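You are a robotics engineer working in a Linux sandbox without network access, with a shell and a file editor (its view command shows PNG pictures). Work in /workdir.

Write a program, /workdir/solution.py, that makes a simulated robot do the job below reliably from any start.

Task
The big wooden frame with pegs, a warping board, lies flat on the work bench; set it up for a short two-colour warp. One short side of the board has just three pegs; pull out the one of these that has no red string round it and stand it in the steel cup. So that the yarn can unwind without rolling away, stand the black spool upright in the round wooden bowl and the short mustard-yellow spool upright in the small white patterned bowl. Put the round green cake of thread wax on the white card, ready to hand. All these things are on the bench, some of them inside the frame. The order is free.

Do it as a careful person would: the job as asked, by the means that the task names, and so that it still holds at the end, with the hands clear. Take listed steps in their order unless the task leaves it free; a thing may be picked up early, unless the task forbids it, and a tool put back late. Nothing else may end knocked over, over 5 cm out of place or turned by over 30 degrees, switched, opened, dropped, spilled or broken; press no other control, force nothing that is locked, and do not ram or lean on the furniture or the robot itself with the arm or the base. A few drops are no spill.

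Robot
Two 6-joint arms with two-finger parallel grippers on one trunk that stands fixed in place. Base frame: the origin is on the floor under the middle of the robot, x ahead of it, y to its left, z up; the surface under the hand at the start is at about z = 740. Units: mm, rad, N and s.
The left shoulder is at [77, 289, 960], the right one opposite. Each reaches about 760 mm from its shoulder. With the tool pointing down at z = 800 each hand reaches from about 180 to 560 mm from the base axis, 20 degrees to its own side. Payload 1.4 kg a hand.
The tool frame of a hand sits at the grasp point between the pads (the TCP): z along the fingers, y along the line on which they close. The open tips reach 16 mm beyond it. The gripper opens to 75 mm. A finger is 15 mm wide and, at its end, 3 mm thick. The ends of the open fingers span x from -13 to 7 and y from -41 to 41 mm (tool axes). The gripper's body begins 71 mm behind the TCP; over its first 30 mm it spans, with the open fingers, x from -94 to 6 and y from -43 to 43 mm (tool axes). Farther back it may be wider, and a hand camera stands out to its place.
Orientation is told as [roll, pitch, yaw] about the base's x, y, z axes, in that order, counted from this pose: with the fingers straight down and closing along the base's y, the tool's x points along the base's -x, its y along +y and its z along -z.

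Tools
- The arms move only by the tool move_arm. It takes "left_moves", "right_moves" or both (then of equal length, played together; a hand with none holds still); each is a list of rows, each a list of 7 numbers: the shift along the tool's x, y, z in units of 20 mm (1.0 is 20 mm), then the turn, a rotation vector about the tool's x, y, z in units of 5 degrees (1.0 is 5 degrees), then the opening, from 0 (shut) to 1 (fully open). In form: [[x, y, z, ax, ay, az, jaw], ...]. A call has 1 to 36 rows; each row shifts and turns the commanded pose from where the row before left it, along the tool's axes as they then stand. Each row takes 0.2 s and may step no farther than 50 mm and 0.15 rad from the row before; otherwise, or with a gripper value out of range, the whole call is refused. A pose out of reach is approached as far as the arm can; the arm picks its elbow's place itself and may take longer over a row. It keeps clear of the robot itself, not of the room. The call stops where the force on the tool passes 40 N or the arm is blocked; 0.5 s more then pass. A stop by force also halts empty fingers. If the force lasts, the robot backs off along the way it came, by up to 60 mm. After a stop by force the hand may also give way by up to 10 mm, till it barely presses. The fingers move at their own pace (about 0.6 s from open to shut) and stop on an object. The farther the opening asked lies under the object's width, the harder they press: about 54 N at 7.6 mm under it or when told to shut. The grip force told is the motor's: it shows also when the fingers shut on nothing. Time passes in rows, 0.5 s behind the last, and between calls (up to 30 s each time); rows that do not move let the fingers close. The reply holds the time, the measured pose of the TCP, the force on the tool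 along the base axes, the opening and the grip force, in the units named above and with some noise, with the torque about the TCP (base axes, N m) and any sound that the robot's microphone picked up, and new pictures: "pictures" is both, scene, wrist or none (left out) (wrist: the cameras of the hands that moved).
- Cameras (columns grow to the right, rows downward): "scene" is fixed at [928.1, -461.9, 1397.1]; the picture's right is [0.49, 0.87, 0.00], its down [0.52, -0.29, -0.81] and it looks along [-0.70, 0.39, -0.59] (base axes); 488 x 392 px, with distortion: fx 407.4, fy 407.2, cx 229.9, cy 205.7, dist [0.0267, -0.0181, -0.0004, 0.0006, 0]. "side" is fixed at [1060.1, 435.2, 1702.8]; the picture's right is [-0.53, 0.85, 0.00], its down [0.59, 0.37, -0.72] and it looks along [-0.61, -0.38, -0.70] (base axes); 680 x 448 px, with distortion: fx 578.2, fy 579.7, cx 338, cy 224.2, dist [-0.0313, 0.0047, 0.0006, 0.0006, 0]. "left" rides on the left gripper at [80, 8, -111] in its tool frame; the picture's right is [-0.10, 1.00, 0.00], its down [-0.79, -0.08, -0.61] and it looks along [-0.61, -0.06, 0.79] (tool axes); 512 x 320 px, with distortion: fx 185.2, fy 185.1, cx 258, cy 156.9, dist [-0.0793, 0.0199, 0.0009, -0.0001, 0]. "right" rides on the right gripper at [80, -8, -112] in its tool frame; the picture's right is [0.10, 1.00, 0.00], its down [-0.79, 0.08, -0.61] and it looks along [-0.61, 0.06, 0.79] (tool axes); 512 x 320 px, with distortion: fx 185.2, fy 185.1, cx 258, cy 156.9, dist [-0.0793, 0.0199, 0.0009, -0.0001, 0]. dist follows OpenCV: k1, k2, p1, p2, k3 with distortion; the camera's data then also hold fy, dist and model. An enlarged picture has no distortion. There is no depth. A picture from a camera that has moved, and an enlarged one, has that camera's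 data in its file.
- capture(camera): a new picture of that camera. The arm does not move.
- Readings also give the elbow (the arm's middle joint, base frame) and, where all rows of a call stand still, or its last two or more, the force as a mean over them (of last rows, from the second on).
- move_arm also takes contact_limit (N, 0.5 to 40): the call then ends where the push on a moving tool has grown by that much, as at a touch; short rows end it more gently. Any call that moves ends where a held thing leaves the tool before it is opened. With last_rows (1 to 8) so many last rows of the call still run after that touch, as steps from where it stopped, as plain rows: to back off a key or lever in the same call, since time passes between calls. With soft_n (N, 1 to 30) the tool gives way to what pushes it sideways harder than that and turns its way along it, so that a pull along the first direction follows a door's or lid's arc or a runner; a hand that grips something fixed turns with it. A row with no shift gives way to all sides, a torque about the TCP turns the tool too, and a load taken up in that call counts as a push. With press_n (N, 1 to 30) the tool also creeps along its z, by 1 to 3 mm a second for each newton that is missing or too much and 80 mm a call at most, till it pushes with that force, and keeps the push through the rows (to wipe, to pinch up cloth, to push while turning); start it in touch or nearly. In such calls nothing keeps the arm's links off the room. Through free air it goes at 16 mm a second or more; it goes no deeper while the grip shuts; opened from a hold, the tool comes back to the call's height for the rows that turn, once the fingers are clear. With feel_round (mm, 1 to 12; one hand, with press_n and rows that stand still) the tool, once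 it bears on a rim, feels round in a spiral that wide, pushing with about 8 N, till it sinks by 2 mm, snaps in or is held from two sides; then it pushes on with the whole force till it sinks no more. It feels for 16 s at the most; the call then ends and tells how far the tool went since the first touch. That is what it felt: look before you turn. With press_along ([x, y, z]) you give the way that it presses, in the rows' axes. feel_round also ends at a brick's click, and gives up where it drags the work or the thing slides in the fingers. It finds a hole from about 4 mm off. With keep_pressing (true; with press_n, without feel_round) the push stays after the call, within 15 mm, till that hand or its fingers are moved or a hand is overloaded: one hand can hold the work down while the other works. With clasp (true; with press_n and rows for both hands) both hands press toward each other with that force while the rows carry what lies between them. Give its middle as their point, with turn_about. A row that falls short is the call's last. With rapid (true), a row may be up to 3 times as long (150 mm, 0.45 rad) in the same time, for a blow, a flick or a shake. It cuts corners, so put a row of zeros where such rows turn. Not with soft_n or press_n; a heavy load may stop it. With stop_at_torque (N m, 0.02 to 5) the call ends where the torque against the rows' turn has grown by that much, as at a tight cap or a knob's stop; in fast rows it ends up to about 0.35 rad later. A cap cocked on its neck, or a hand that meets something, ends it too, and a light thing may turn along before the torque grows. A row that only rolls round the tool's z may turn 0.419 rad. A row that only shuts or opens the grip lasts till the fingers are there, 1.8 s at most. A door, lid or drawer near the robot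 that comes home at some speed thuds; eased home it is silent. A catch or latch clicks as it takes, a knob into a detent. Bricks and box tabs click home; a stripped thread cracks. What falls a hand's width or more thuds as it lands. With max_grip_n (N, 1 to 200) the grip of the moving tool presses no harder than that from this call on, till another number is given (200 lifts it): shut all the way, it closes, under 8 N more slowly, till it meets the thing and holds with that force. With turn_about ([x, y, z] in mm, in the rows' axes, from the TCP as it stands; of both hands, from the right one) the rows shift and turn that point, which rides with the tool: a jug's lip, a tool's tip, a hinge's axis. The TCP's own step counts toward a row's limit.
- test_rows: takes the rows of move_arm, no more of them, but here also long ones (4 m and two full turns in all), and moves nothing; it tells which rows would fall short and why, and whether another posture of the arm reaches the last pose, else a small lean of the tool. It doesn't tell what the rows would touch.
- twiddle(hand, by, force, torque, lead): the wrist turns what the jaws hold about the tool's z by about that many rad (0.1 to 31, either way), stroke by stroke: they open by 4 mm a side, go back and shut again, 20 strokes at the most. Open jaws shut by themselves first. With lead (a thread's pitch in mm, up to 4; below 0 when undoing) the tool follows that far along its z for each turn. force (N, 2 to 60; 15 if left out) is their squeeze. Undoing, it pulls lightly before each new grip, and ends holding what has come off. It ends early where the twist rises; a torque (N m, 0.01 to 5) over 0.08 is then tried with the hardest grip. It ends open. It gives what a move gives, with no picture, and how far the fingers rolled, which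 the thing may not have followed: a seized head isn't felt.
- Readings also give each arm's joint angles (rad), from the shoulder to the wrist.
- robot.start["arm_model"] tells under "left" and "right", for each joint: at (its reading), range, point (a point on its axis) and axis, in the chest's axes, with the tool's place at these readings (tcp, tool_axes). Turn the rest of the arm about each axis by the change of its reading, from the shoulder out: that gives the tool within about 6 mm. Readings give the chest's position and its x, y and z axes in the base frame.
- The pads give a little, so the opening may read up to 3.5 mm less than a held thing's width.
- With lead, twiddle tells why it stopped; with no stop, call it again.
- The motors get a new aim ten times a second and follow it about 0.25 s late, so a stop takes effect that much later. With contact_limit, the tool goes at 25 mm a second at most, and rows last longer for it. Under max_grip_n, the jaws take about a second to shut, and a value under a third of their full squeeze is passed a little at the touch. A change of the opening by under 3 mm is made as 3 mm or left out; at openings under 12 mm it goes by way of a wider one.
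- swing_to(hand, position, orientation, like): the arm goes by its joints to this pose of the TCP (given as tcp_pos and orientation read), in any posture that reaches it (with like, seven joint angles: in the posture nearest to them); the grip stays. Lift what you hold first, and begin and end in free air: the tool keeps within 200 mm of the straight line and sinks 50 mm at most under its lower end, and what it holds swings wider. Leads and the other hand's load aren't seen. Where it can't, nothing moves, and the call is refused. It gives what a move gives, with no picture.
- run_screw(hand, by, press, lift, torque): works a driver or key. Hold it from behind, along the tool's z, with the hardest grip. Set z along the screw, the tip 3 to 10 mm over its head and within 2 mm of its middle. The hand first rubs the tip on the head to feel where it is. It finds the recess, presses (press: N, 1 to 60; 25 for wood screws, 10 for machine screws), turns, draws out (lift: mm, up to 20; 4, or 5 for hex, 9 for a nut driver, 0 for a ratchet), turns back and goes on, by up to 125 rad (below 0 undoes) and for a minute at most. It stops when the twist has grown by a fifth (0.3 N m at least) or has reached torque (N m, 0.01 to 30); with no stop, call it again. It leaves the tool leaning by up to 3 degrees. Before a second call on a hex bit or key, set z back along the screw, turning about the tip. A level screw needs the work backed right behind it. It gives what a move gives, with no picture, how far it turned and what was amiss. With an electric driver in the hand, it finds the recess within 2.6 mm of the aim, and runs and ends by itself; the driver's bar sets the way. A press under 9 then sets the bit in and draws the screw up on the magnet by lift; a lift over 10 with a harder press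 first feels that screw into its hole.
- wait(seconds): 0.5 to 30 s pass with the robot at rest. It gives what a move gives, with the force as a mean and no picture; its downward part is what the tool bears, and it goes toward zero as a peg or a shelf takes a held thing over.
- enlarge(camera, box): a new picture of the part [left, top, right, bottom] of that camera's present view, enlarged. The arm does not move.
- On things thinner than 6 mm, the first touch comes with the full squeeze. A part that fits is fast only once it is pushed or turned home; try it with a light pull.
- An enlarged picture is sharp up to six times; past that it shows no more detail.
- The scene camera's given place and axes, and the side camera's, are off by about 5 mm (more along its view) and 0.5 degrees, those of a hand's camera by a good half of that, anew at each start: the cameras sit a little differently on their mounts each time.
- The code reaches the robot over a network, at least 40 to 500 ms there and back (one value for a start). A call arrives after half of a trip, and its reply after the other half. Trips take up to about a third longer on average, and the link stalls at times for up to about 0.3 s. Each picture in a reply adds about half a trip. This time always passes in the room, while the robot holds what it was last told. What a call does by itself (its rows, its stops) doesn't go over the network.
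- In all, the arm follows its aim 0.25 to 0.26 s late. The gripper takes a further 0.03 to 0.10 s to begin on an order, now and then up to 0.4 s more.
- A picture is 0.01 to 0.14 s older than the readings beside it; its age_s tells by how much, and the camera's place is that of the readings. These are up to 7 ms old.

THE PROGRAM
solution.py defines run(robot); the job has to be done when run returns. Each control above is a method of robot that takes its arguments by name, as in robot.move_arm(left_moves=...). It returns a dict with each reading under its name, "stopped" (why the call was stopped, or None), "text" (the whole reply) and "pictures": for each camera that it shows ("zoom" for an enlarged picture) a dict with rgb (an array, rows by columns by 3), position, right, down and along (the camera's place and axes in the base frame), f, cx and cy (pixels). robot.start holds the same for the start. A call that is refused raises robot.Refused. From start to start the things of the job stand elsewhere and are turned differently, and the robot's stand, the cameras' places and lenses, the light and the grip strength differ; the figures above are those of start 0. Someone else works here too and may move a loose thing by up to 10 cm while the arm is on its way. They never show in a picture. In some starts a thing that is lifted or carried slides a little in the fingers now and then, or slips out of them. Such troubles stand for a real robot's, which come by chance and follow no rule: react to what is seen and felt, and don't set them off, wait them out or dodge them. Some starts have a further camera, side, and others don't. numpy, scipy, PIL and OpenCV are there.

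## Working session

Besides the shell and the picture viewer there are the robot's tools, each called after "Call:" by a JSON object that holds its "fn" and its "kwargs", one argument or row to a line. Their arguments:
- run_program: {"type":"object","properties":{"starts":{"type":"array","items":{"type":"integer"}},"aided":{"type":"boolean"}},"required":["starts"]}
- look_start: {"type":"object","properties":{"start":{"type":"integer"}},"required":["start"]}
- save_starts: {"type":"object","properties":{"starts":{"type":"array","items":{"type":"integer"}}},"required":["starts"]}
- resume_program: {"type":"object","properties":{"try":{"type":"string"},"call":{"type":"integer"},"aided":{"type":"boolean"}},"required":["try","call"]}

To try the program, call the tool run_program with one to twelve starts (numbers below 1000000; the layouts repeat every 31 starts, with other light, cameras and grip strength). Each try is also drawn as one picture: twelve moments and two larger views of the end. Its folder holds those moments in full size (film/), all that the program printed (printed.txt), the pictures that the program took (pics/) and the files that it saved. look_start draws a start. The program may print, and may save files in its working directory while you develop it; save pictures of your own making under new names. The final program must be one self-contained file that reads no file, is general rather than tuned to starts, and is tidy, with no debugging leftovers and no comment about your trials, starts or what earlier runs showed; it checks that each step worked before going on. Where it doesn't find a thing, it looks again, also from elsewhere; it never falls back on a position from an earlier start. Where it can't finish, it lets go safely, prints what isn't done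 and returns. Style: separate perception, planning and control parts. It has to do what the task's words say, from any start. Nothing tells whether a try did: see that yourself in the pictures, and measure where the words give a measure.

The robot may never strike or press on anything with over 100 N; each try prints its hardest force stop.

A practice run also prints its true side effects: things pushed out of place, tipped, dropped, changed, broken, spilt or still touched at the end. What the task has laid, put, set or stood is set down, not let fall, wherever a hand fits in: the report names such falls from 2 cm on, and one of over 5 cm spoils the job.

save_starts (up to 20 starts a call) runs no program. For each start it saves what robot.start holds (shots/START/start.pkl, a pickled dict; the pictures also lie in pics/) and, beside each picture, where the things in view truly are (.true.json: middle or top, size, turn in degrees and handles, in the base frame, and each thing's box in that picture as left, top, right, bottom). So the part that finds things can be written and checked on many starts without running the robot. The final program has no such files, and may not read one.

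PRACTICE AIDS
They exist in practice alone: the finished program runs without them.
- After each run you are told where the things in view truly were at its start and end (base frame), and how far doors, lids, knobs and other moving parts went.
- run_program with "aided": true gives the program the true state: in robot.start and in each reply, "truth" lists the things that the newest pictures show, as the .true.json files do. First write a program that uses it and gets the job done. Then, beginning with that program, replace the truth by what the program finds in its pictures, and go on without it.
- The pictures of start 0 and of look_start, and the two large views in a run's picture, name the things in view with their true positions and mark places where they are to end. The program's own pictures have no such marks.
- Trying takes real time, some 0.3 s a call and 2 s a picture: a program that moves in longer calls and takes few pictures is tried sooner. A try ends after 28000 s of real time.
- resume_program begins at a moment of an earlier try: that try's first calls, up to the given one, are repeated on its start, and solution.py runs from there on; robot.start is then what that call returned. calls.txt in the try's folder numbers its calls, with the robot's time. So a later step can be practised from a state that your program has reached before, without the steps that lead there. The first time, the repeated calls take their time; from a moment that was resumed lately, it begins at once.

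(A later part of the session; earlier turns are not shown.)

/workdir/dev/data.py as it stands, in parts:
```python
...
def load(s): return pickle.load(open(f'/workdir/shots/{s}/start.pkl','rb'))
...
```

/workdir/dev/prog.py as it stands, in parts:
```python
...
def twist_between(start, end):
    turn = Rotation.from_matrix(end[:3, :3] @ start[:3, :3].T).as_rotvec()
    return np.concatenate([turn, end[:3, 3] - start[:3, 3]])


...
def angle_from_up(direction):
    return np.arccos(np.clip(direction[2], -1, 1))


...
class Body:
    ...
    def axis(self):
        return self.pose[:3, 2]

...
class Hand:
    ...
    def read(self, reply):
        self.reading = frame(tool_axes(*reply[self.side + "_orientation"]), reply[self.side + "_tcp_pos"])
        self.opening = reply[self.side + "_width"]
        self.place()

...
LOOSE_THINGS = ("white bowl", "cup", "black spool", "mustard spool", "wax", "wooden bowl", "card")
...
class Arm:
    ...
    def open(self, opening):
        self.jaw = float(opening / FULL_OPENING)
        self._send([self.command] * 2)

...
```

```bash
cd /workdir; cat parts/3_world.py
```

```text
# ======================================================================================
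# Perception: where the hands and the things truly are
# ======================================================================================

class PoseError:
    """A Kalman filter that learns how a hand's true pose differs from its reading.

    Its state holds the joints' offsets, their sag, a fixed twist at the tool, another at the
    arm's base, and a remainder that fades as the arm moves on.
    """

    SPREAD = np.repeat([0.04, 0.008, 0.01, 3, 0.01, 10, 0.006, 1.5], [6, 3, 3, 3, 3, 3, 3, 3])
    NOISE = slack(0.002, 0.5) ** 2

    def __init__(self, linkage):
        self.linkage = linkage
        self.state, self.covariance = np.zeros(len(self.SPREAD)), np.diag(self.SPREAD ** 2)
        self.angles = np.zeros(6)

    def _predict(self, reading):
        angles, points, axes = self.linkage.posture(reading)
        turn, tcp = reading[:3, :3], reading[:3, 3]
        joints = np.vstack([axes.T, np.cross(axes, tcp - points).T])
        sag = joints[:, 1:4] * length((points[4] - points[1:4]) * FLAT) / 300
        base = np.eye(6)
        base[3:, :3] = np.cross(np.eye(3), tcp - points[0]).T
        effects = np.hstack([joints, sag, np.kron(np.eye(2), turn), base, np.eye(6)])
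        kept = np.ones(len(self.state))
        kept[-6:] = np.exp(-length(angles - self.angles) / 1.5)
        covariance = self.covariance * np.outer(kept, kept) + np.diag((1 - kept ** 2) * self.SPREAD ** 2)
        return effects, kept * self.state, covariance

    def twist(self, reading):
        effects, state, _ = self._predict(reading)
        return effects @ state

    def doubt(self, reading):
        """The covariance of the twist."""
        effects, _, covariance = self._predict(reading)
        return effects @ covariance @ effects.T + self.NOISE

    def true_pose(self, reading):
        return twisted(reading, self.twist(reading))

    def reading_for(self, pose):
        reading = pose
        for _ in range(3):
            reading = twisted(pose, -self.twist(reading))
        return reading

    def learn(self, reading, pose, doubt_left):
        """Takes in the true pose as fitted to a picture, with doubt() as that fit's prior."""
        effects, state, covariance = self._predict(reading)
        doubt = self.doubt(reading)
        gain = covariance @ effects.T @ np.linalg.inv(doubt)
        self.state = state + gain @ (twist_between(reading, pose) - effects @ state)
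        self.covariance = covariance - gain @ (doubt - doubt_left) @ gain.T
        self.angles = self.linkage.posture(reading).angles


class Hand:
    """What is known of a hand: its readings, its true pose and what it holds."""

    def __init__(self, start, side):
        self.side = side
        self.linkage = Linkage(start, side)
        self.error = PoseError(self.linkage)
        self.load = self.hold = None
        self.read(start)
        self.mount = inverse(self.reading) @ camera_pose(start["pictures"][side])

    def read(self, reply):
        self.reading = frame(tool_axes(*reply[self.side + "_orientation"]), reply[self.side + "_tcp_pos"])
        self.opening = reply[self.side + "_width"]
        self.place()

    def place(self, pose=None):
        """Sets the true pose of the hand and of its load; by default it is worked out from the reading."""
        self.pose = self.error.true_pose(self.reading) if pose is None else pose
        if self.load:
            self.load.pose = self.pose @ self.hold

    def pieces(self):
        fingers = [finger_vertices(self.opening, sign) for sign in (-1, 1)]
        return [to_world(self.pose, piece) for piece in fingers + [PALM_BOX]]

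    def spheres(self):
        return np.vstack([placed(self.pose, HAND_SPHERES), self.linkage.spheres(self.reading)])


LOOSE_THINGS = ("white bowl", "cup", "black spool", "mustard spool", "wax", "wooden bowl", "card")
BENCH_PLACES = grid(np.arange(170, 740, 8), np.arange(-560, 620, 8), [BENCH_Z])
SURE_SUPPORT, DOUBTFUL_SUPPORT, FAIR_SIGHT = 0.55, 0.4, 0.3
STRING_REDNESS = 0.15


def peaks(scores, places, apart, count):
    """Indices of the best scores whose places lie that far apart."""
    scores, found = scores.copy(), []
    for _ in range(count):
        found.append(np.argmax(scores))
        scores[length(places - places[found[-1]]) < apart] = -np.inf
    return found


def resting_slack(body, shift):
    """The freedom of a thing that stays on its foot."""
    return slack([0, 0, 0.02 * shift * (body.name == "card")], [shift, shift, 0])


def fixed_camera_slack(view):
    return slack(0.007, [4, 4, 12], view.pose[:3, :3])


class World:
    """The frame, the things and the hands, kept up to date from pictures."""

    def __init__(self, start):
        self.hands = {side: Hand(start, side) for side in SIDES}
        self.cameras = {name: camera_pose(picture) for name, picture in start["pictures"].items()
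                        if name not in SIDES}
        self.tints = {}
        self.board = None
        self.pegs = []
        self.things = {}

    def landmarks(self):
        return [self.board] + self.pegs if self.board else []

    def solids(self):
        return self.landmarks() + list(self.things.values())

    def resting(self):
        """The things that no hand holds."""
        return [thing for thing in self.things.values() if all(thing is not h.load for h in self.hands.values())]

    def view(self, camera, picture, enlarged=False):
        hand = self.hands.get(camera)
        view = View(picture, hand.pose @ hand.mount if hand else self.cameras[camera],
                    self.tints.get(camera, USUAL_BENCH_TINT))
        view.camera, view.hand = camera, hand
        self.map_solids([view])
        if not enlarged:
            view.balance()
            self.tints.setdefault(camera, view.bench_tint)
        return view

    def map_solids(self, views):
        pieces = [(solid.name, piece) for solid in self.solids() for piece in solid.pieces()]
        pieces += [("hand", piece) for hand in self.hands.values() for piece in hand.pieces()]
        for view in views:
            view.map_solids(pieces, np.vstack([h.spheres() for h in self.hands.values() if h is not view.hand]))

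    def survey(self, pictures):
        """Builds the world from a picture of every camera; tells whether the frame was found."""
        views = [self.view(camera, picture) for camera, picture in pictures.items()]
        fixed = [view for view in views if not view.hand]
        self.pegs, self.things = [], {}
        self.board = self._find_frame(fixed)
        if not self.board:
            return False
        self.update(fixed)
        self.update(views)
        self.find_pegs(views)
        free = {thing: resting_slack(thing, 4) for thing in self.things.values()}
        free.update({view: fixed_camera_slack(view) for view in fixed})
        refine(fixed, self.solids(), free, (6, 5, 4, 3, 2))
        self.cameras = {view.camera: view.pose for view in fixed}
        self.things = {}
        self.update(views)
        return True

    def find_pegs(self, views):
        """Takes the three holes that look most like having a peg; tells whether that is beyond doubt."""
        pegs = [Body("fixed peg", self.board.peg_pose(hole)) for hole in range(len(PEG_HOLES))]
        supports = np.array([evidence(views, peg)[1] for peg in pegs])
        order = np.argsort(-supports)
        self.pegs = [pegs[hole] for hole in sorted(order[:3])]
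        return supports[order[2]] > supports[order[3]] + 0.15

    def find_idle_peg(self, close_ups):
        """Tells the peg without a string from the others, given enlarged pictures of each peg's foot."""
        red = np.array([max([string_redness(view, peg) for view in views], default=np.nan)
                        for peg, views in zip(self.pegs, close_ups)])
        print("red", red)
        if np.sum(red < STRING_REDNESS) == 1 and np.sum(red > STRING_REDNESS) == 2:
            self.things["peg"] = Body("peg", self.pegs.pop(np.argmin(red)).pose)

    @staticmethod
    def _find_frame(views):
        board = Board(shifted(FRAME_AT_REST, [360, -150, 0]))
        for turns, xs, ys in ((np.arange(-0.28, 0.29, 0.035), np.arange(-156, 157, 12), np.arange(-204, 205, 12)),
                              (np.arange(-0.04, 0.05, 0.01), np.arange(-15, 16, 5), np.arange(-15, 16, 5))):
            moves = moves_about(board.pivot, grid([0], [0], turns, xs, ys, [0]))
            scores = sum(frame_contrast(view, board, moves) for view in views)
            board.pose = moves[np.argmax(scores)] @ board.pose
        free = {view: fixed_camera_slack(view) for view in views}
        free[board] = slack([0, 0, 0.02], [8, 8, 0])
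        refine(views, [board], free, (7, 6, 5, 4, 3, 2, 2))
        return board if max(edge_support(view, board)[1] for view in views) > DOUBTFUL_SUPPORT else None

    def update(self, views):
        """Takes in pictures of one moment: places the hands by the frame, then follows or finds the things."""
        views = [view for view in views if not view.hand or self._register(view)]
        self.map_solids(views)
        if views:
            for name in LOOSE_THINGS:
                self._follow(name, views)
            self._fit_together(views)
        return views

    def fit_load(self, hand, views):
        """Finds how the load lies in the fingers now; tells how well the pictures bear that out."""
        load, axes = hand.load, hand.pose[:3, :3]
        for turn, shift, reaches in ((0.12, 6, (14, 10, 7, 5)), (0.03, 2, (4, 3, 2))):
            about_pads = slack([0.015, turn, 0.015], [shift, 1.5, shift], axes)
            about_pads[3:] += np.cross(about_pads[:3].T, load.pivot - hand.pose[:3, 3]).T
            refine(views, [load], {load: about_pads}, reaches)
        hand.hold = inverse(hand.pose) @ load.pose
        return evidence(views, load)[1]

    def _register(self, view):
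        """Fits a hand camera's pose to the frame and the things; tells whether they bear it out."""
        hand, marks = view.hand, self.landmarks() + self.resting()
        doubt = hand.error.doubt(hand.reading)
        view.pivot = hand.pose[:3, 3]

        def fit(pose, prior, reaches):
            view.pose = pose
            refine([view], marks, {view: prior}, reaches)
            shares, supports = np.array([edge_support(view, mark) for mark in marks]).T
            shares[0] *= 8
            return shares @ supports / (shares.sum() + 0.3), view.pose

        first = view.pose
        support, pose = fit(first, np.linalg.cholesky(doubt), (7, 5, 3))
        if support < SURE_SUPPORT or np.trace(doubt[:3, :3]) > 0.04 ** 2:
            turns = np.radians(grid(*[np.arange(-9, 9.1, 1.5)] * 3))
            moves = moves_about(view.pivot, np.hstack([turns, 0 * turns]))
            view.pose = first
            scores = frame_contrast(view, self.board, moves) - dot(turns, turns)
            fits = [fit(inverse(moves[i]) @ first, slack(0.03, 6), (8, 6, 4, 3)) for i in peaks(scores, turns, 0.06, 6)]
            support, pose = max(fits + [(support, pose)], key=lambda result: result[0])
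        if support < DOUBTFUL_SUPPORT:
            return False
        view.pose = pose
        hand.place(pose @ inverse(hand.mount))
        view.pivot = hand.pose[:3, 3]
        return True

    def _follow(self, name, views):
        """Keeps a thing where it was unless the pictures speak against that; else searches for it."""
        known = self.things.get(name)
        if known:
            if known not in self.resting():
                return
            settled = Body(name, known.pose)
            refine(views, [settled], {settled: resting_slack(settled, 5)}, (6, 4))
            sights, support = evidence(views, settled)
            if support > SURE_SUPPORT and sights > FAIR_SIGHT:
                known.pose = settled.pose
            if support > SURE_SUPPORT or sights < FAIR_SIGHT:
                return
        found, best = self._search(name, views)
        if found and (not known or best > support + 0.15):
            self.things[name] = found
        elif known and support < DOUBTFUL_SUPPORT / 2 and sights > 2 * FAIR_SIGHT:
            del self.things[name]
        else:
            return
        self.map_solids(views)

    def _search(self, name, views):
        """The place on the bench where the pictures bear the thing out best, and how well they do."""
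        shape = SHAPES[name]
        places = BENCH_PLACES[self.board.distance(BENCH_PLACES + 40 * UP) > 0.5 * shape.radius]
        turns = [0.0]
        if name == "card":
            places, turns = places[(places[:, :2] % 16 < 8).all(1)], np.arange(0, np.pi, np.pi / 6)
        trials = []
        for turn in turns:
            model = Body(name, frame(spin(turn * UP)))
            shares, contrasts = np.array([colour_support(view, model, places) for view in views]).swapaxes(0, 1)
            weights = shares ** 2 * [weight_of(view, places) for view in views]
            scores = dot(weights.T, contrasts.T) / (weights.sum(0) + FAIR_SIGHT)
            trials += [(scores[i], Body(name, shifted(model.pose, places[i]))) for i in peaks(scores, places, 40, 3)]
        found, best = None, SURE_SUPPORT
        for _, body in sorted(trials, key=lambda trial: -trial[0])[:4]:
            for reaches in ((8, 6, 4), (4, 3)):
                refine(views, [body], {body: resting_slack(body, 8)}, reaches)
            sights, support = evidence(views, body)
            if sights > FAIR_SIGHT and support > best:
                found, best = body, support
        return found, best

    def _fit_together(self, views):
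        """Fits the hand cameras and the things jointly, and learns the hands' errors from that."""
        things = [thing for thing in self.resting() if evidence(views, thing)[1] > DOUBTFUL_SUPPORT]
        free = {thing: resting_slack(thing, 1.5) for thing in things if thing.name in LOOSE_THINGS}
        free.update({view: np.linalg.cholesky(view.hand.error.doubt(view.hand.reading))
                     for view in views if view.hand})
        if free:
            left = refine(views, self.landmarks() + things, free, (4, 3, 2))
        for view in views:
            if view.hand:
                view.hand.error.learn(view.hand.reading, view.pose @ inverse(view.hand.mount), left[view])
                view.hand.place()
```

```bash
cd /workdir; cat parts/4_plan.py parts/5_control.py
```

```text
# ======================================================================================
# Planning
# ======================================================================================

# pad: the point of the tool that takes the thing; height: where on the thing's axis it does so.
Grip = namedtuple("Grip", "pad height force")
GRIPS = {
    "wax": Grip((1, 0, 11.5), 10, 22),
    "peg": Grip((-3, 0, 2), 142, 60),
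    "black spool": Grip((-3, 0, 2), 78, 40),
    "mustard spool": Grip((-3, 0, 3), 50, 40),
}
PARKING = {"left": (250, 400, 985), "right": (250, -410, 985)}
CRUISE_Z = BENCH_Z + 130

# The hand comes by way of far and near to the final pose, and then goes to away.
Stance = namedtuple("Stance", "cost far near final away")


def hold_for(name, tilt):
    """The pose of a thing in the tool's axes if it is taken with the tool tilted that far from its axis."""
    grip = GRIPS[name]
    return frame(origin=grip.pad) @ inverse(frame(tool_axes(0, -tilt, 0), grip.height * UP))


def release_opening(name):
    return min(FULL_OPENING, 2 * SHAPES[name].radius + 16)


def shortfall(values, wanted):
    return (np.maximum(wanted - values, 0) / wanted) ** 2


class Planner:
    """Chooses arms, grasps and ways that are in reach and clear of everything known."""

    def __init__(self, world):
        self.world = world

    def gaps(self, hand, poses, spheres, ignore=()):
        """For each of the tool's poses, the smallest gap between the spheres it carries and anything else."""
        spheres = placed(poses, spheres)
        centres = spheres[..., :3]
        distances = [solid.distance(centres) for solid in self.world.solids()
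                     if solid is not hand.load and solid not in ignore and solid.name != "card"]
        distances.append(box_distance(np.maximum(TRUNK[0] - centres, centres - TRUNK[1])))
        if "bench" not in ignore:
            distances.append(centres[..., 2] - BENCH_Z)
        return (np.min(distances, axis=0) - spheres[..., 3]).min(-1)

    @staticmethod
    def margins(hand, poses):
        sample = poses.reshape(-1, 4, 4)[np.argmax(hand.linkage.margin(poses))]
        return hand.linkage.margin(poses @ inverse(sample) @ hand.error.reading_for(sample))

    def _best_stance(self, hand, stances, body, opening, ignore):
        """The cheapest of the stances, rated by reach and by room; None if none of them will do."""
        corners = np.array([stance[1:] for stance in stances])
        margins = self.margins(hand, corners).min(1)
        usable = np.flatnonzero(margins > 0.06)
        if not len(usable):
            return None
        poses = np.array([np.vstack([between(a, b, [0, 0.33, 0.67, 1]) for a, b in zip(way, way[1:])])
                          for way in corners[usable]])
        gaps = np.minimum(self.gaps(hand, poses, HAND_SPHERES),
                          self.gaps(hand, poses, finger_spheres(opening), ["bench", body, *ignore])).min(1)
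        twist = np.abs(hand.linkage.posture(corners[usable, 2]).angles[:, 4:]).sum(1)
        costs = (np.array([stances[i].cost for i in usable]) + 0.15 * twist
                 + 2 * shortfall(margins[usable], 0.4) + 4 * shortfall(gaps, 22))
        best = np.argmin(np.where(gaps > 0, costs, np.inf))
        return stances[usable[best]]._replace(cost=costs[best]) if gaps[best] > 0 else None

    @staticmethod
    def _turns(pose, hold, like):
        """The tool's poses that have the thing at this pose, turned about its axis; with a price for each."""
        finals = [pose @ frame(spin(turn * UP)) @ inverse(hold) for turn in np.radians(np.arange(0, 360, 7.5))]
        return [(0 if like is None else length(twist_between(like, final)[:3]), final) for final in finals]

    def pick_stance(self, hand, thing, hold, like=None):
        """How to come at a thing so that it is held in this way; near to the pose like, if given."""
        stances = []
        for price, final in self._turns(thing.pose, hold, like):
            near = shifted(final, -42 * final[:3, 2])
            far = shifted(near, -45 * final[:3, 2])
            far[2, 3] = max(far[2, 3], CRUISE_Z + 15)
            lift = (HOLE_DEPTH + 22) * thing.axis if thing.name == "peg" and thing.axis[2] > 0.9 else 40 * UP
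            stances.append(Stance(3 * price, far, near, final, shifted(final, lift)))
        return self._best_stance(hand, stances, thing, FULL_OPENING, [])

    def place_stance(self, hand, thing, hold, goal, like=None):
        """How to set down a thing that is held in this way on the middle of the goal's floor."""
        floor = goal.shape.floor or goal.shape.height
        stances = []
        for price, final in self._turns(frame(origin=goal.foot + floor * UP), hold, like):
            near = shifted(final, max(goal.shape.height - floor + 16, 35) * UP)
            far = shifted(near, -50 * unit(np.cross(final[:3, 1], UP)))
            far[2, 3] = max(far[2, 3], CRUISE_Z)
            stances.append(Stance(3 * price, far, near, final, shifted(final, 25 * UP - 60 * final[:3, 2])))
        return self._best_stance(hand, stances, thing, release_opening(thing.name), [])

    def grasp(self, thing, goal):
        """The hand and the hold with which the thing is best taken and set down; None if there are none."""
        options = []
        for hand, tilt in itertools.product(self.world.hands.values(), np.radians(np.arange(10, 61, 5))):
            hold = hold_for(thing.name, tilt)
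            pick = self.pick_stance(hand, thing, hold)
            place = pick and self.place_stance(hand, thing, hold, goal)
            if place:
                options.append((pick.cost + place.cost + abs(tilt - 0.4), hand, hold))
        return min(options, key=lambda option: option[0])[1:] if options else None

    def route(self, hand, goal):
        """Poses by way of which the hand gets to the goal with its load; None if there is no clear way."""
        start = hand.pose
        spheres = [HAND_SPHERES, finger_spheres(hand.opening)]
        if hand.load:
            spheres.append(placed(hand.hold, hand.load.spheres()))
        spheres = np.vstack(spheres)
        sideways = unit(np.cross(UP, goal[:3, 3] - start[:3, 3]))
        ways = [between(start, goal, [0, 0.33, 0.67, 1])]
        for shares, rise, swerve in itertools.product(((0, 1), (0, 0.7), (0.3, 1), (0.3, 0.7)),
                                                      (0, 35, 70, 120, 170), (0, -70, 70)):
            way = between(start, goal, [0, *shares, 1])
            way[1:3, 2, 3] = max(start[2, 3], goal[2, 3]) + rise
            way[1:3, :3, 3] += np.outer(np.mod(shares, 1) > 0, swerve * sideways)
            ways.append(way)
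        steps = np.linspace(0, 1, 12)
        poses = np.array([np.vstack([between(a, b, steps) for a, b in zip(way, way[1:])]) for way in ways])
        margins, gaps = self.margins(hand, poses), self.gaps(hand, poses, spheres)
        lowest = (to_world(poses, spheres[:, :3])[..., 2] - spheres[:, 3]).min(-1)
        strain = 20 * shortfall(gaps, 35) + 10 * shortfall(margins, 0.2) + shortfall(lowest - BENCH_Z, 100)
        costs = dot(length(np.diff(poses[..., :3, 3], axis=1)), 1 + strain[:, 1:])
        clear = (gaps.min(1) > min(4, gaps[0, 0] - 1)) & (margins.min(1) > min(0, margins[0, 0] - 0.01))
        return ways[np.argmin(np.where(clear, costs, np.inf))][1:] if clear.any() else None

    def viewpoint(self, hand, target, heading):
        """A pose from which the hand's camera sees the target, looking about along the heading."""
        poses, costs = [], []
        for turn, tilt, distance in grid(np.linspace(-0.9, 0.9, 13), np.radians([10, 20, 30, 40]), [260, 320, 380]):
            axes = tool_axes(0, -tilt, heading + turn)
            poses.append(frame(axes, target - axes @ (hand.mount[:3, 3] + distance * unit(np.array([-0.33, 0, 1])))))
            costs.append(abs(turn) + abs(tilt - 0.5) + distance / 400)
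        poses = np.array(poses)
        gaps = self.gaps(hand, poses, np.vstack([HAND_SPHERES, finger_spheres(FULL_OPENING)]))
        fit = (self.margins(hand, poses) > 0.2) & (gaps > 40) & (poses[:, 2, 3] > CRUISE_Z + 30)
        return poses[np.argmin(np.where(fit, costs, np.inf))] if fit.any() else None


# ======================================================================================
# Control
# ======================================================================================

class Setback(Exception):
    """A step did not go as planned; it calls for a new look and a new plan."""


class Arm:
    """Drives one arm so that its hand gets to true poses, despite soft joints and wrong readings."""

    def __init__(self, robot, world, side):
        self.robot, self.world, self.hand = robot, world, world.hands[side]
        self.command, self.jaw = self.hand.reading, 1.0

    def _send(self, commands, **options):
        """Plays one row for each of the commanded poses."""
        for first in range(0, len(commands), 36):
            rows = []
            for command in commands[first:first + 36]:
                turn, shift = twist_between(np.eye(4), inverse(self.command) @ command).reshape(2, 3)
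                rows.append([*(shift / 20).tolist(), *(np.degrees(turn) / 5).tolist(), self.jaw])
                self.command = command
            reply = self.robot.move_arm(**{self.hand.side + "_moves": rows}, pictures="none", **options)
            for hand in self.world.hands.values():
                hand.read(reply)
            if reply["stopped"] or "out of reach" in reply["text"] or "would meet" in reply["text"]:
                self.command = self.hand.reading
                raise Setback(reply["stopped"] or "a pose was out of reach")

    def _glide(self, commands, speed):
        """Moves the commanded pose through these poses, easing in and out, at up to speed mm a row."""
        corners = [self.command, *commands]
        twists = np.array([twist_between(a, b) for a, b in zip(corners, corners[1:])])
        marks = np.cumsum([0, *(1e-6 + np.maximum(length(twists[:, 3:]) / speed, length(twists[:, :3]) / 0.11))])
        count = int(np.ceil(1.5 * marks[-1]))
        times = np.arange(1, count + 1) / count
        places = np.interp(marks[-1] * times ** 2 * (3 - 2 * times), marks, np.arange(len(corners)))
        legs = np.minimum(places.astype(int), len(commands) - 1)
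        self._send([between(corners[leg], corners[leg + 1], [place - leg])[0] for leg, place in zip(legs, places)])

    def travel(self, way):
        self._glide([self.hand.error.reading_for(pose) for pose in way], 28 if self.hand.load else 40)

    def step(self, pose, speed=12):
        """A short move that carries the joints' present lag along."""
        missing = twist_between(self.hand.reading, self.hand.error.reading_for(pose))
        self._glide([twisted(self.command, missing)], speed)

    def settle(self, pose, within=1.5, speed=12):
        """Moves to the pose and nudges the command till friction has given way."""
        for _ in range(4):
            self.step(pose, speed)
            off = twist_between(self.hand.pose, pose)
            if length(off[3:]) < within and length(off[:3]) < 0.01 * within:
                break
            if length(twist_between(self.hand.reading, self.command)[3:]) > 18:
                break

    def lower_to_touch(self, depth):
        """Goes straight down in small steps till the hand stays behind; tells whether it did."""
        top, sunk = self.hand.pose[2, 3], 0.0
        while sunk < depth:
            sunk += 2
            self._send([shifted(self.command, -2 * UP)])
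            if sunk - (top - self.hand.pose[2, 3]) > 2.5:
                return True
        return False

    def open(self, opening):
        self.jaw = float(opening / FULL_OPENING)
        self._send([self.command] * 2)

    def close(self, force):
        self.jaw = 0.0
        self._send([self.command] * 3, max_grip_n=force)


STEPS = (("wax", "card"), ("peg", "cup"), ("black spool", "wooden bowl"), ("mustard spool", "white bowl"))


class Job:
    """Carries out the steps, looking before and after every move that matters."""

    def __init__(self, robot):
        self.robot = robot
        self.world = World(robot.start)
        self.planner = Planner(self.world)
        self.arms = {side: Arm(robot, self.world, side) for side in SIDES}

    def capture(self, camera):
        return self.robot.capture(camera=camera)["pictures"][camera]

    def look(self, *cameras):
        return self.world.update([self.world.view(camera, self.capture(camera)) for camera in cameras])

    def look_around(self, *arms):
        return self.look(*(arm.hand.side for arm in arms), *self.world.cameras)

    def close_up(self, view, point, radius):
        """An enlarged picture of the point's surroundings, or None if they are not in sight."""
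        pixel, inside = view.project(point)
        half = max(radius * view.scale(point), view.size[1] / 12)
        if not inside:
            return None
        box = np.clip([pixel - half, pixel + half], 0, view.size).astype(int).ravel().tolist()
        picture = self.robot.enlarge(camera=view.camera, box=box)["pictures"]["zoom"]
        return self.world.view(view.camera, picture, enlarged=True)

    def go(self, arm, pose):
        way = self.planner.route(arm.hand, pose)
        if way is None:
            raise Setback("no clear way")
        arm.travel(way)

    def park(self, arm):
        place = PARKING[arm.hand.side]
        if length(arm.hand.pose[:3, 3] - place) > 40:
            self.go(arm, frame(tool_axes(0, 0, 0), place))

    def tell_pegs_apart(self):
        row = to_world(self.world.board.pose, PEG_HOLES.mean(0))
        arm = self.arms["right"]
        self.go(arm, self.planner.viewpoint(arm.hand, row, 0.9))
        views = self.look_around(arm)
        print("pegs sure", self.world.find_pegs(views))
        close_ups = [[self.close_up(view, peg.foot + (HOLE_DEPTH + 33) * peg.axis, 45) for view in views]
                     for peg in self.world.pegs]
        self.world.find_idle_peg([[view for view in views if view] for views in close_ups])

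    def pick(self, arm, name, hold):
        hand, like = arm.hand, None
        arm.open(FULL_OPENING)
        stance = self.planner.pick_stance(hand, self.world.things[name], hold)
        self.go(arm, stance.far)
        for stage in ("near", "final", None):
            self.look_around(arm) if stage == "near" else self.look(hand.side)
            thing = self.world.things.get(name)
            last, stance = stance, thing and self.planner.pick_stance(hand, thing, hold, stance.final)
            if not stance or length(twist_between(last.final, stance.final)[3:]) > 8:
                arm.step(last.far)
                raise Setback(f"the {name} is not where it was")
            if stage:
                arm.settle(getattr(stance, stage), 1.5 if stage == "final" else 4)
        if length(hand.pose[:3, 3] - stance.final[:3, 3]) > 2.5:
            arm.settle(stance.final)
        hold = inverse(hand.pose) @ thing.pose
        arm.close(GRIPS[name].force)
        if abs(hand.opening - 2 * thing.shape.radius + 2) > 6:
            arm.open(FULL_OPENING)
            arm.step(stance.far)
            raise Setback(f"the fingers missed the {name}")
        hand.load, hand.hold = thing, shifted(hold, [0, -to_world(hold, GRIPS[name].height * UP)[1], 0])
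        arm.settle(shifted(hand.pose, stance.away[:3, 3] - stance.final[:3, 3]), 5, 7)
        self.watch_load(arm, self.look(hand.side))

    def watch_load(self, arm, views):
        hand = arm.hand
        if hand.opening < 2 * hand.load.shape.radius - 8:
            name = hand.load.name
            hand.load = None
            del self.world.things[name]
            raise Setback(f"the {name} slipped out")
        close_ups = [self.close_up(view, hand.load.middle, 0.6 * hand.load.shape.height + 35)
                     for view in views if not view.hand]
        self.world.fit_load(hand, [view for view in views if view.hand] + [view for view in close_ups if view])

    def place(self, arm, goal_name):
        hand, thing = arm.hand, arm.hand.load
        stance = self.planner.place_stance(hand, thing, hand.hold, self.world.things[goal_name])
        self.go(arm, stance.far)
        for stage in ("near", "low", "touch"):
            self.watch_load(arm, self.look_around(arm) if stage != "touch" else self.look(hand.side))
            goal = self.world.things[goal_name]
            stance = self.planner.place_stance(hand, thing, hand.hold, goal, stance.final)
            if stage == "near":
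                arm.settle(stance.near, 3)
            elif stage == "low":
                arm.settle(shifted(stance.final, 14 * UP), 2)
        arm.step(shifted(stance.final, 4 * UP), 5)
        print("touch", arm.lower_to_touch(10), thing.foot - goal.foot)
        arm.open(release_opening(thing.name))
        hand.load = None
        thing.pose = frame(origin=thing.foot * FLAT + (goal.foot[2] + (goal.shape.floor or 0)) * UP)
        arm.step(stance.away)
        self.look_around(arm)

    def transfer(self, name, goal_name):
        thing, goal = self.world.things[name], self.world.things[goal_name]
        hand, hold = self.planner.grasp(thing, goal)
        for other in self.arms.values():
            if other.hand is not hand:
                self.park(other)
        arm = self.arms[hand.side]
        self.pick(arm, name, hold)
        self.place(arm, goal_name)

    def run(self):
        self.world.survey(self.robot.start["pictures"])
        self.tell_pegs_apart()
        if "peg" not in self.world.things:
            self.world.things["peg"] = Body("peg", self.world.pegs.pop(0).pose)
        for name, goal in STEPS:
            for _ in range(3):
                try:
                    self.transfer(name, goal)
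                    break
                except Setback as setback:
                    print("setback:", setback)
                    self.look_around(*self.arms.values())
        for arm in self.arms.values():
            self.park(arm)


def run(robot):
    Job(robot).run()
```

```bash
cd /workdir; cat dev/data.py dev/tools.py dev/t_plan.py dev/t_survey.py; cat solution.py; ls runs runs/* | head -60
```

```text
import pickle,json,glob,numpy as np
def load(s): return pickle.load(open(f'/workdir/shots/{s}/start.pkl','rb'))
def names(things):
    T={}
    for t in things:
        if 'centre' in t and 'size' in t:
            n=t['name']
            if n=='yarn spool': n='black' if t['size'][2]>95 else 'mustard'
            n={'idle peg':'peg','steel cup':'cup','wooden bowl':'wood','patterned bowl':'white','wax cake':'wax','warp card':'card'}.get(n,n)
            T[n]=t
    return T
def truth(s):
    T={}
    for f in glob.glob(f'/workdir/shots/{s}/pics/*.true.json'): T.update(names(json.load(open(f))['things']))
    return T
import prog as P, numpy as np, cv2
from prog import *; from data import load,truth,names
np.set_printoptions(precision=2,suppress=True,linewidth=220)
NM={'cup':'cup','black spool':'black','mustard spool':'mustard','wooden bowl':'wood','white bowl':'white','wax':'wax','card':'card','peg':'peg'}
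def show(v,bs,s=2,mask=False):
    im=cv2.resize(np.clip(v.rgb,0,255).astype(np.uint8),None,fx=s,fy=s,interpolation=cv2.INTER_CUBIC)
    for b in bs:
        for o in b.outlines(v.eye):
            u,ok=v.visible(o.points,b.name); ins=v.project(o.points)[1]
            for a,k in zip(u[ins],ok[ins]):
                if k or mask: cv2.circle(im,tuple(((a+.5)*s*4).astype(int)),3,(0,255,255) if k else (255,0,255),-1,cv2.LINE_AA,2)
    return im
def sheet(ims,path,cols=2,size=(640,420)):
    ims=[cv2.resize(i,size,interpolation=cv2.INTER_AREA) for i in ims]; ims+=[ims[0]*0]*(-len(ims)%cols)
    cv2.imwrite(path,np.vstack([np.hstack(ims[i:i+cols]) for i in range(0,len(ims),cols)])[...,::-1])
from tools import *; import sys,time
for s in eval(sys.argv[1]):
    d=load(s); W=World(d); W.survey(d['pictures']); W.things['peg']=Body('peg',W.pegs.pop(0).pose); PL=Planner(W)
    vp=PL.viewpoint(W.hands['right'],to_world(W.board.pose,PEG_HOLES.mean(0)),.9)
    def desc(p): return '%s h%d t%d'%(p[:3,3].round().astype(int),np.degrees(np.arctan2(-p[0,1],p[1,1])),np.degrees(angle_from_up(-p[:3,2])))
    print(s,'view',desc(vp))
    for n,g in STEPS:
        t0=time.time(); r=PL.grasp(W.things[n],W.things[g]); t1=time.time()
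        if not r: print('   ',n,'NO PLAN'); continue
        h,hold=r; th=W.things[n]; a=PL.pick_stance(h,th,hold); b=PL.place_stance(h,th,hold,W.things[g])
        def gap(st,op): 
            ps=np.vstack([between(x,y,np.linspace(0,1,5)) for x,y in zip(st[1:],st[2:])]); return '(gap %.0f %.0f m %.2f)'%(PL.gaps(h,ps,HAND_SPHERES).min(),PL.gaps(h,ps,finger_spheres(op),['bench',th]).min(),PL.margins(h,ps).min())
        o='   %-13s %-5s %s %.1f %s -> %s %.1f %s'%(n,h.side,desc(a.final),a.cost,gap(a,75),desc(b.final),b.cost,gap(b,release_opening(n)))
        h.place(frame(tool_axes(0,0,0),PARKING[h.side])); h.opening=75; r1=PL.route(h,a.far)
        h.load,h.hold=th,hold; h.opening=2*th.shape.radius; h.place(a.away); r2=PL.route(h,b.far); t2=time.time()
        h.place(b.final); h.load=None; h.place(frame(tool_axes(0,0,0),PARKING[h.side]))
        print(o,'t %.1f %.1f'%(t1-t0,t2-t1),'NO ROUTE1' if r1 is None else r1[:,2,3].round(),'NO ROUTE2' if r2 is None else r2[:,2,3].round(),flush=True)
from tools import *; import sys,time
noside=len(sys.argv)>2
for s in eval(sys.argv[1]):
    d=load(s); T=truth(s); t0=time.time()
    if noside: del d['pictures']['side']
    W=World(d); ok=W.survey(d['pictures']); t1=time.time()
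    if not W.board: print(s,'NO FRAME'); continue
    V=[W.view(c,p) for c,p in d['pictures'].items()]
    off=Body('peg',W.board.peg_pose(1)).middle-T['peg']['centre']; yaw=np.arctan2(W.board.pose[1,0],W.board.pose[0,0])+np.radians(.15)
    o=''
    for n in LOOSE_THINGS:
        b=W.things.get(n); t=T.get(NM[n])
        if not b: o+=f' | {n} MISSING'; continue
        e=length(((b.foot-off-T['peg']['centre'])@spin(yaw*UP)+T['peg']['centre']-t['centre'])[:2]) if t else -1
        o+=' | %s %.1f%s %.2f'%(n[:3],e,' BAD' if e>5 else '',evidence(V,b)[1])
    print(s,ok,'t %.1f'%(t1-t0),'frame',np.array([edge_support(v,W.board)[1] for v in V]),'pegs',[int(round(to_local(W.board.pose,p.foot)[0]/69)) for p in W.pegs],np.array([evidence(V,p)[1] for p in W.pegs]),o,flush=True)
sheet([show(v,W.solids(),2,True) for v in V],'../viz/a.png')
import numpy as np, pickle, os, sys, time
from scipy.spatial.transform import Rotation as Rot
DOWN=np.diag([-1.,1,-1])
def toolR(heading,tilt): return Rot.from_euler('xyz',[0,-tilt,heading],degrees=True).as_matrix()@DOWN
def pose(r,h): return np.array(r[h+'_tcp_pos']),Rot.from_euler('xyz',r[h+'_orientation']).as_matrix()@DOWN
def rows(p0,R0,p1,R1,jaw,step=30):
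    rv=Rot.from_matrix(R0.T@R1).as_rotvec()
    n=int(max(1,np.ceil(np.linalg.norm(p1-p0)/step),np.ceil(np.linalg.norm(rv)/0.1)))
    out=[];R=R0
    for i in range(n):
        out.append([*(R.T@(p1-p0)/n/20),*(np.degrees(rv/n)/5),jaw]); R=R@Rot.from_rotvec(rv/n).as_matrix()
    return [[float(v) for v in r] for r in out]
def proj(c,X):
    d=np.array(X)-c['position']; z=d@c['along']
    return c['cx']+c['f']*(d@c['right'])/z,c['cy']+c['f']*(d@c['down'])/z,c['f']/z
def run(robot):
    print(os.getcwd(),os.path.exists('/workdir/dev/kin.py'),os.cpu_count())
    log=[('start',robot.start)]
    T=robot.start['truth']; print(type(T),T if len(str(T))<300 else str(T)[:300])
    cmd={h:pose(robot.start,h) for h in('left','right')}
    def go(h,p,hd,tl,jaw=1,pics='both'):
        p=np.array(p,float);R=toolR(hd,tl)
        r=robot.move_arm(**{h+'_moves':rows(*cmd[h],p,R,jaw)},pictures=pics); cmd[h]=(p,R)
        pm,Rm=pose(r,h)
        print(h,p,hd,tl,'err',(pm-p).round(1),np.degrees(Rot.from_matrix(Rm@R.T).as_rotvec()).round(1),r[h+'_force'],r['stopped'],r['time_s'],list(r['pictures']))
        log.append((h,r)); return r

    T={('black' if t['size'][2]>95 else 'must') if t['name']=='yarn spool' else t['name']:np.array(t['centre']) for t in T if 'centre' in t and 'size' in t}
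    def zoom(cam,X,s,c=None):
        c=c or robot.start['pictures'][cam]; h,w=c['rgb'].shape[:2]
        u,v,k=proj(c,X); b=[int(max(0,u-s*k)),int(max(0,v-s*k)),int(min(w,u+s*k)),int(min(h,v+s*k))]
        try: r=robot.enlarge(camera=cam,box=b); r['cam']=cam; log.append(('zoom',r))
        except robot.Refused as e: print('refused',b,e)
    for cam in('scene','side'):
        for n,s in(('must',60),('patterned bowl',75),('black',80),('wooden bowl',85),('steel cup',85),('wax cake',50)): zoom(cam,T[n],s)
    go('left',(300,300,980),0,0)
    m=T['must']
    go('right',(m[0]+20,-450,950),0,0)
    for j in(1,.6,.2):
        r=go('right',(m[0],-470,830),-20,0,j,'wrist'); r=robot.enlarge(camera='right',box=[110,100,400,280]); r['cam']='right'; log.append(('zoom',r))
    r=go('right',(m[0],-470,930),-20,0,1)
    for hd,tl in((0,0),(70,0),(-60,30)):
        r=go('right',(330,-330,980),hd,tl,1)
        p,R=pose(r,'right')
        for cam in('scene','side'): zoom(cam,p+R@[-10,0,-100],170)
    r=go('right',(330,-330,980),0,0,1)
    r=go('right',(m[0]-20,m[1],900),0,30,1)
    r=go('right',(m[0]-40,m[1],830),0,45,1)
    r=go('right',(m[0]-50,m[1],800),0,55,1)
    r=go('right',(m[0]-20,m[1],920),0,30,1)
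    b=T['black']
    r=go('left',(b[0]-20,b[1],950),0,30)
    r=go('left',(b[0]-40,b[1],880),0,40)
    r=go('left',(b[0]-20,b[1],950),0,30)
    pickle.dump(log,open('log.pkl','wb'))
runs:
003_start0
004_start24

runs/003_start0:
calls.txt
film
film.png
log.pkl
pics
printed.txt
solution.py

runs/004_start24:
calls.txt
film
film.png
log.pkl
pics
printed.txt
solution.py
```

View /workdir/start0/pics/000_scene.png

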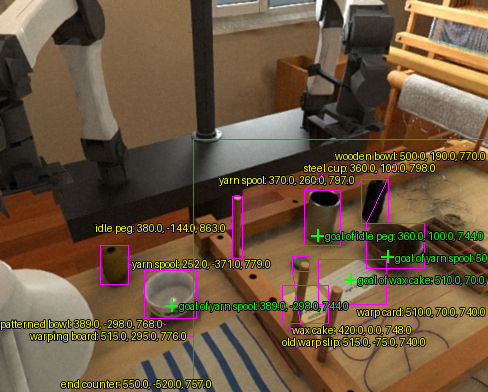

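View /workdir/start0/pics/000_side.png

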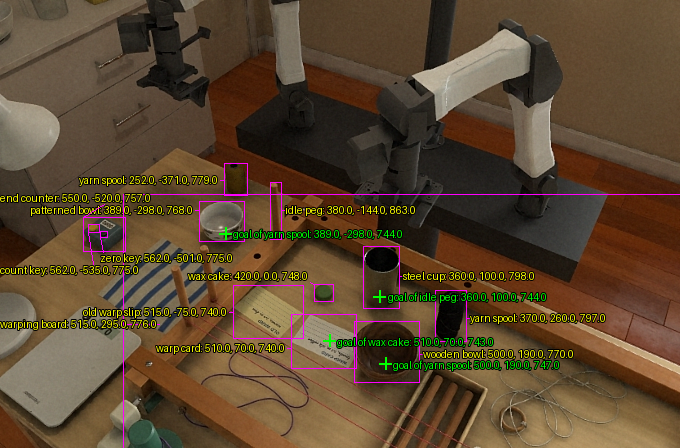

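```bash
cd /workdir; df -h . | tail -1; free -g | head -2; cat runs/004_start24/calls.txt | head -30; python - <<'E'
import pickle
L=pickle.load(open('/workdir/runs/004_start24/log.pkl','rb'))
print(L[0][1].keys())
for k,r in L[1:]:
    if k=='zoom': print(k,r.keys(), r['text'][:600]); break
for k,r in L[1:]:
    if k=='right': print(k,r.keys(), r['text'][:1500]); print(r['truth'][:3]); break
E
```

```text
/dev/vda        252G  1.7G   80G   3% /
               total        used        free      shared  buff/cache   available
Mem:               3           0           3           0           0           3
1 0.1 s enlarge
2 0.4 s enlarge
3 0.6 s enlarge
4 0.8 s enlarge
5 1.1 s enlarge
6 1.3 s enlarge
7 1.6 s enlarge
8 1.8 s enlarge
9 2.0 s enlarge
10 2.2 s enlarge
11 2.5 s enlarge
12 2.7 s enlarge
13 4.7 s move_arm
14 6.5 s move_arm
15 8.3 s move_arm
16 8.6 s enlarge
17 9.8 s move_arm
18 10.0 s enlarge
19 11.1 s move_arm
20 11.4 s enlarge
21 12.9 s move_arm
22 14.7 s move_arm
23 15.0 s enlarge
24 15.3 s enlarge
25 18.6 s move_arm
26 18.9 s enlarge
27 19.2 s enlarge
28 24.8 s move_arm
29 25.1 s enlarge
30 25.3 s enlarge
dict_keys(['stopped', 'text', 'time_s', 'left_tcp_pos', 'left_orientation', 'left_force', 'left_moment', 'left_width', 'left_finger_force', 'left_joint angles', 'left_elbow', 'right_tcp_pos', 'right_orientation', 'right_force', 'right_moment', 'right_width', 'right_finger_force', 'right_joint angles', 'right_elbow', 'chest position', 'chest axes', 'truth', 'pictures', 'arm_model'])
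zoom dict_keys(['stopped', 'text', '7.38 times; it has an f, cx and cy of its own', 'truth', 'pictures', 'cam']) 7.38 times; it has an f, cx and cy of its own
right dict_keys(['stopped', 'text', 'time_s', 'left_tcp_pos', 'left_orientation', 'left_force', 'left_moment', 'left_width', 'left_finger_force', 'left_joint angles', 'left_elbow', 'right_tcp_pos', 'right_orientation', 'right_force', 'right_moment', 'right_width', 'right_finger_force', 'right_joint angles', 'right_elbow', "right joints allow a turn about the tool's z of", 'chest position', 'chest axes', 'truth', 'pictures']) time_s: 6.5
left_tcp_pos: [302.1, 297.5, 978.5]
left_orientation: [0.005, 0.002, 0.0]
left_force: [2.6, 0.4, 1.1]
left_moment: [0.05, -0.03, 0.01]
left_width: 75.0
left_finger_force: 0.1
left_joint angles: [0.012, 0.056, 0.0, 1.775, 1.312, 1.576, 0.012]
left_elbow: [94.9, 299.8, 1224.0]
right_tcp_pos: [355.8, -451.0, 951.9]
right_orientation: [-0.002, 0.005, 0.0]
right_force: [-7.2, 3.8, -2.3]
right_moment: [-0.02, 0.05, -0.01]
right_width: 75.0
right_finger_force: 0.0
right_joint angles: [-0.417, 0.393, 0.0, 1.466, 1.286, 1.574, -0.417]
right_elbow: [171.0, -349.0, 1203.8]
right joints allow a turn about the tool's z of: [2.618, -1.571]
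chest position: [0.0, 0.1, 960.1]
chest axes: [[1.0, 0.0, 0.0], [0.0, 1.0, 0.0], [0.0, 0.0, 1.0]]
[{'name': 'idle peg', 'centre': [480.0, -144.0, 863.0], 'size': [15.0, 15.0, 176.0], 'yaw': -90.0, 'tilt': 2, 'foot_top_z': [775.0, 951.0]}, {'name': 'steel cup', 'top': [460.0, 100.0, 744.0], 'size': [45.0, 45.0], 'yaw': -90.0}, {'name': 'yarn spool', 'centre': [470.0, 260.0, 797.0], 'size': [44.0, 44.0, 113.0], 'yaw': -90.0, 'tilt': 0, 'foot_top_z': [740.0, 853.0]}]
```

```bash
cd /workdir; cat > dev/hooks.py <<'E'


# ---------------------------------------------------------------- development hooks (not in the final program)
import pickle as _pickle, time as _time, traceback as _tb
np.set_printoptions(precision=1, suppress=True, linewidth=220)
_NM = {'idle peg': 'peg', 'steel cup': 'cup', 'patterned bowl': 'white bowl', 'wax cake': 'wax', 'warp card': 'card'}
_TRUTH, _STATE = {}, {'call': 0, 't': 0}


def _take_truth(reply):
    for t in reply.get('truth', []) or []:
        if 'centre' in t and 'size' in t:
            n = t['name']
            if n == 'yarn spool':
                n = 'black spool' if max(t['size']) > 95 else 'mustard spool'
            _TRUTH[_NM.get(n, n)] = dict(t, call=_STATE['call'])


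class Recorder:
    def __init__(self, robot):
        self._robot, self.start, self.Refused, self.log = robot, robot.start, robot.Refused, [('start', {}, robot.start)]
        _take_truth(robot.start)

    def __getattr__(self, name):
        def call(**kw):
            reply = getattr(self._robot, name)(**kw)
            _STATE['call'] += 1
            _STATE['t'] = reply.get('time_s', _STATE['t'])
            self.log.append((name, kw, reply))
            _take_truth(reply)
            if reply.get('stopped'):
                note('STOPPED', reply['stopped'])
            return reply
        return call


def note(*a):
    print('[%d %.0fs]' % (_STATE['call'], _STATE['t']), *a)


def _desc(p):
    return '%s h%d t%d' % (p[:3, 3].round(1), np.degrees(np.arctan2(-p[0, 1], p[1, 1])), np.degrees(angle_from_up(-p[:3, 2])))


def _errors(world):
    out = []
    for n, b in world.things.items():
        t = _TRUTH.get(n)
        if t and _STATE['call'] - t['call'] < 8:
            out.append('%s %s' % (n[:5], b.middle - t['centre']) + (' tilt %d/%d' % (np.degrees(angle_from_up(b.axis)), t.get('tilt', 0)) if t.get('tilt', 0) > 2 or b.axis[2] < .999 else ''))
    return ' '.join(out)


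def _wrap(cls, name, after=None, before=None):
    old = getattr(cls, name)

    def new(self, *a, **k):
        if before:
            before(self, *a, **k)
        t0 = _time.process_time()
        r = old(self, *a, **k)
        if after:
            after(self, r, _time.process_time() - t0, *a, **k)
        return r
    setattr(cls, name, new)


exec(open('/workdir/dev/traces.py').read())
_plain_run = run


def run(robot):
    rec = Recorder(robot)
    try:
        _plain_run(rec)
    except Exception:
        print(_tb.format_exc())
    finally:
        if not getattr(robot, 'replay', False):
            _pickle.dump(rec.log, open('log.pkl', 'wb'))
E
cat > dev/traces.py <<'E'
def _after_update(w, r, dt, views):
    note('look', [v.camera for v in views], 'used', [v.camera for v in r], 'cpu %.1f' % dt, 'missing', [n for n in LOOSE_THINGS if n not in w.things], _errors(w))
_wrap(World, 'update', _after_update)
_wrap(World, 'fit_load', lambda w, r, dt, hand, views: note('load support %.2f' % r, 'hold', hand.hold[:3, 3], 'tilt %.1f' % np.degrees(angle_from_up(hand.load.axis)), 'open', hand.opening, _errors(w).split(hand.load.name[:5])[-1][:30]))
_wrap(Arm, 'settle', lambda a, r, dt, pose, *x, **k: note('settle', _desc(pose), 'off', twist_between(pose, a.hand.pose)[3:], np.degrees(twist_between(pose, a.hand.pose)[:3]), 'lag', twist_between(a.command, a.hand.reading)[3:]))
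_wrap(Arm, 'travel', lambda a, r, dt, way: note('travel', a.hand.side, _desc(way[-1]), 'off', twist_between(way[-1], a.hand.pose)[3:]))
_wrap(Arm, 'close', lambda a, r, dt, *x: note('closed', a.hand.opening))
_wrap(Job, 'transfer', before=lambda j, *a: note('==== transfer', a))
E
cat > dev/build.sh <<'E'
cat /workdir/parts/[0-9]_*.py > /workdir/dev/prog.py
if [ "$1" = final ]; then cp /workdir/dev/prog.py /workdir/solution.py
else python - <<'P'
h=open('/workdir/dev/hooks.py').read().replace("exec(open('/workdir/dev/traces.py').read())",open('/workdir/dev/traces.py').read())
open('/workdir/dev/devsol.py','w').write(open('/workdir/dev/prog.py').read()+h)
P
[ "$1" = dev ] && cp /workdir/dev/devsol.py /workdir/solution.py
fi
true
E
sh dev/build.sh dev; python -c "import solution"; wc solution.py
```

```text
 1400  7615 66227 solution.py
```

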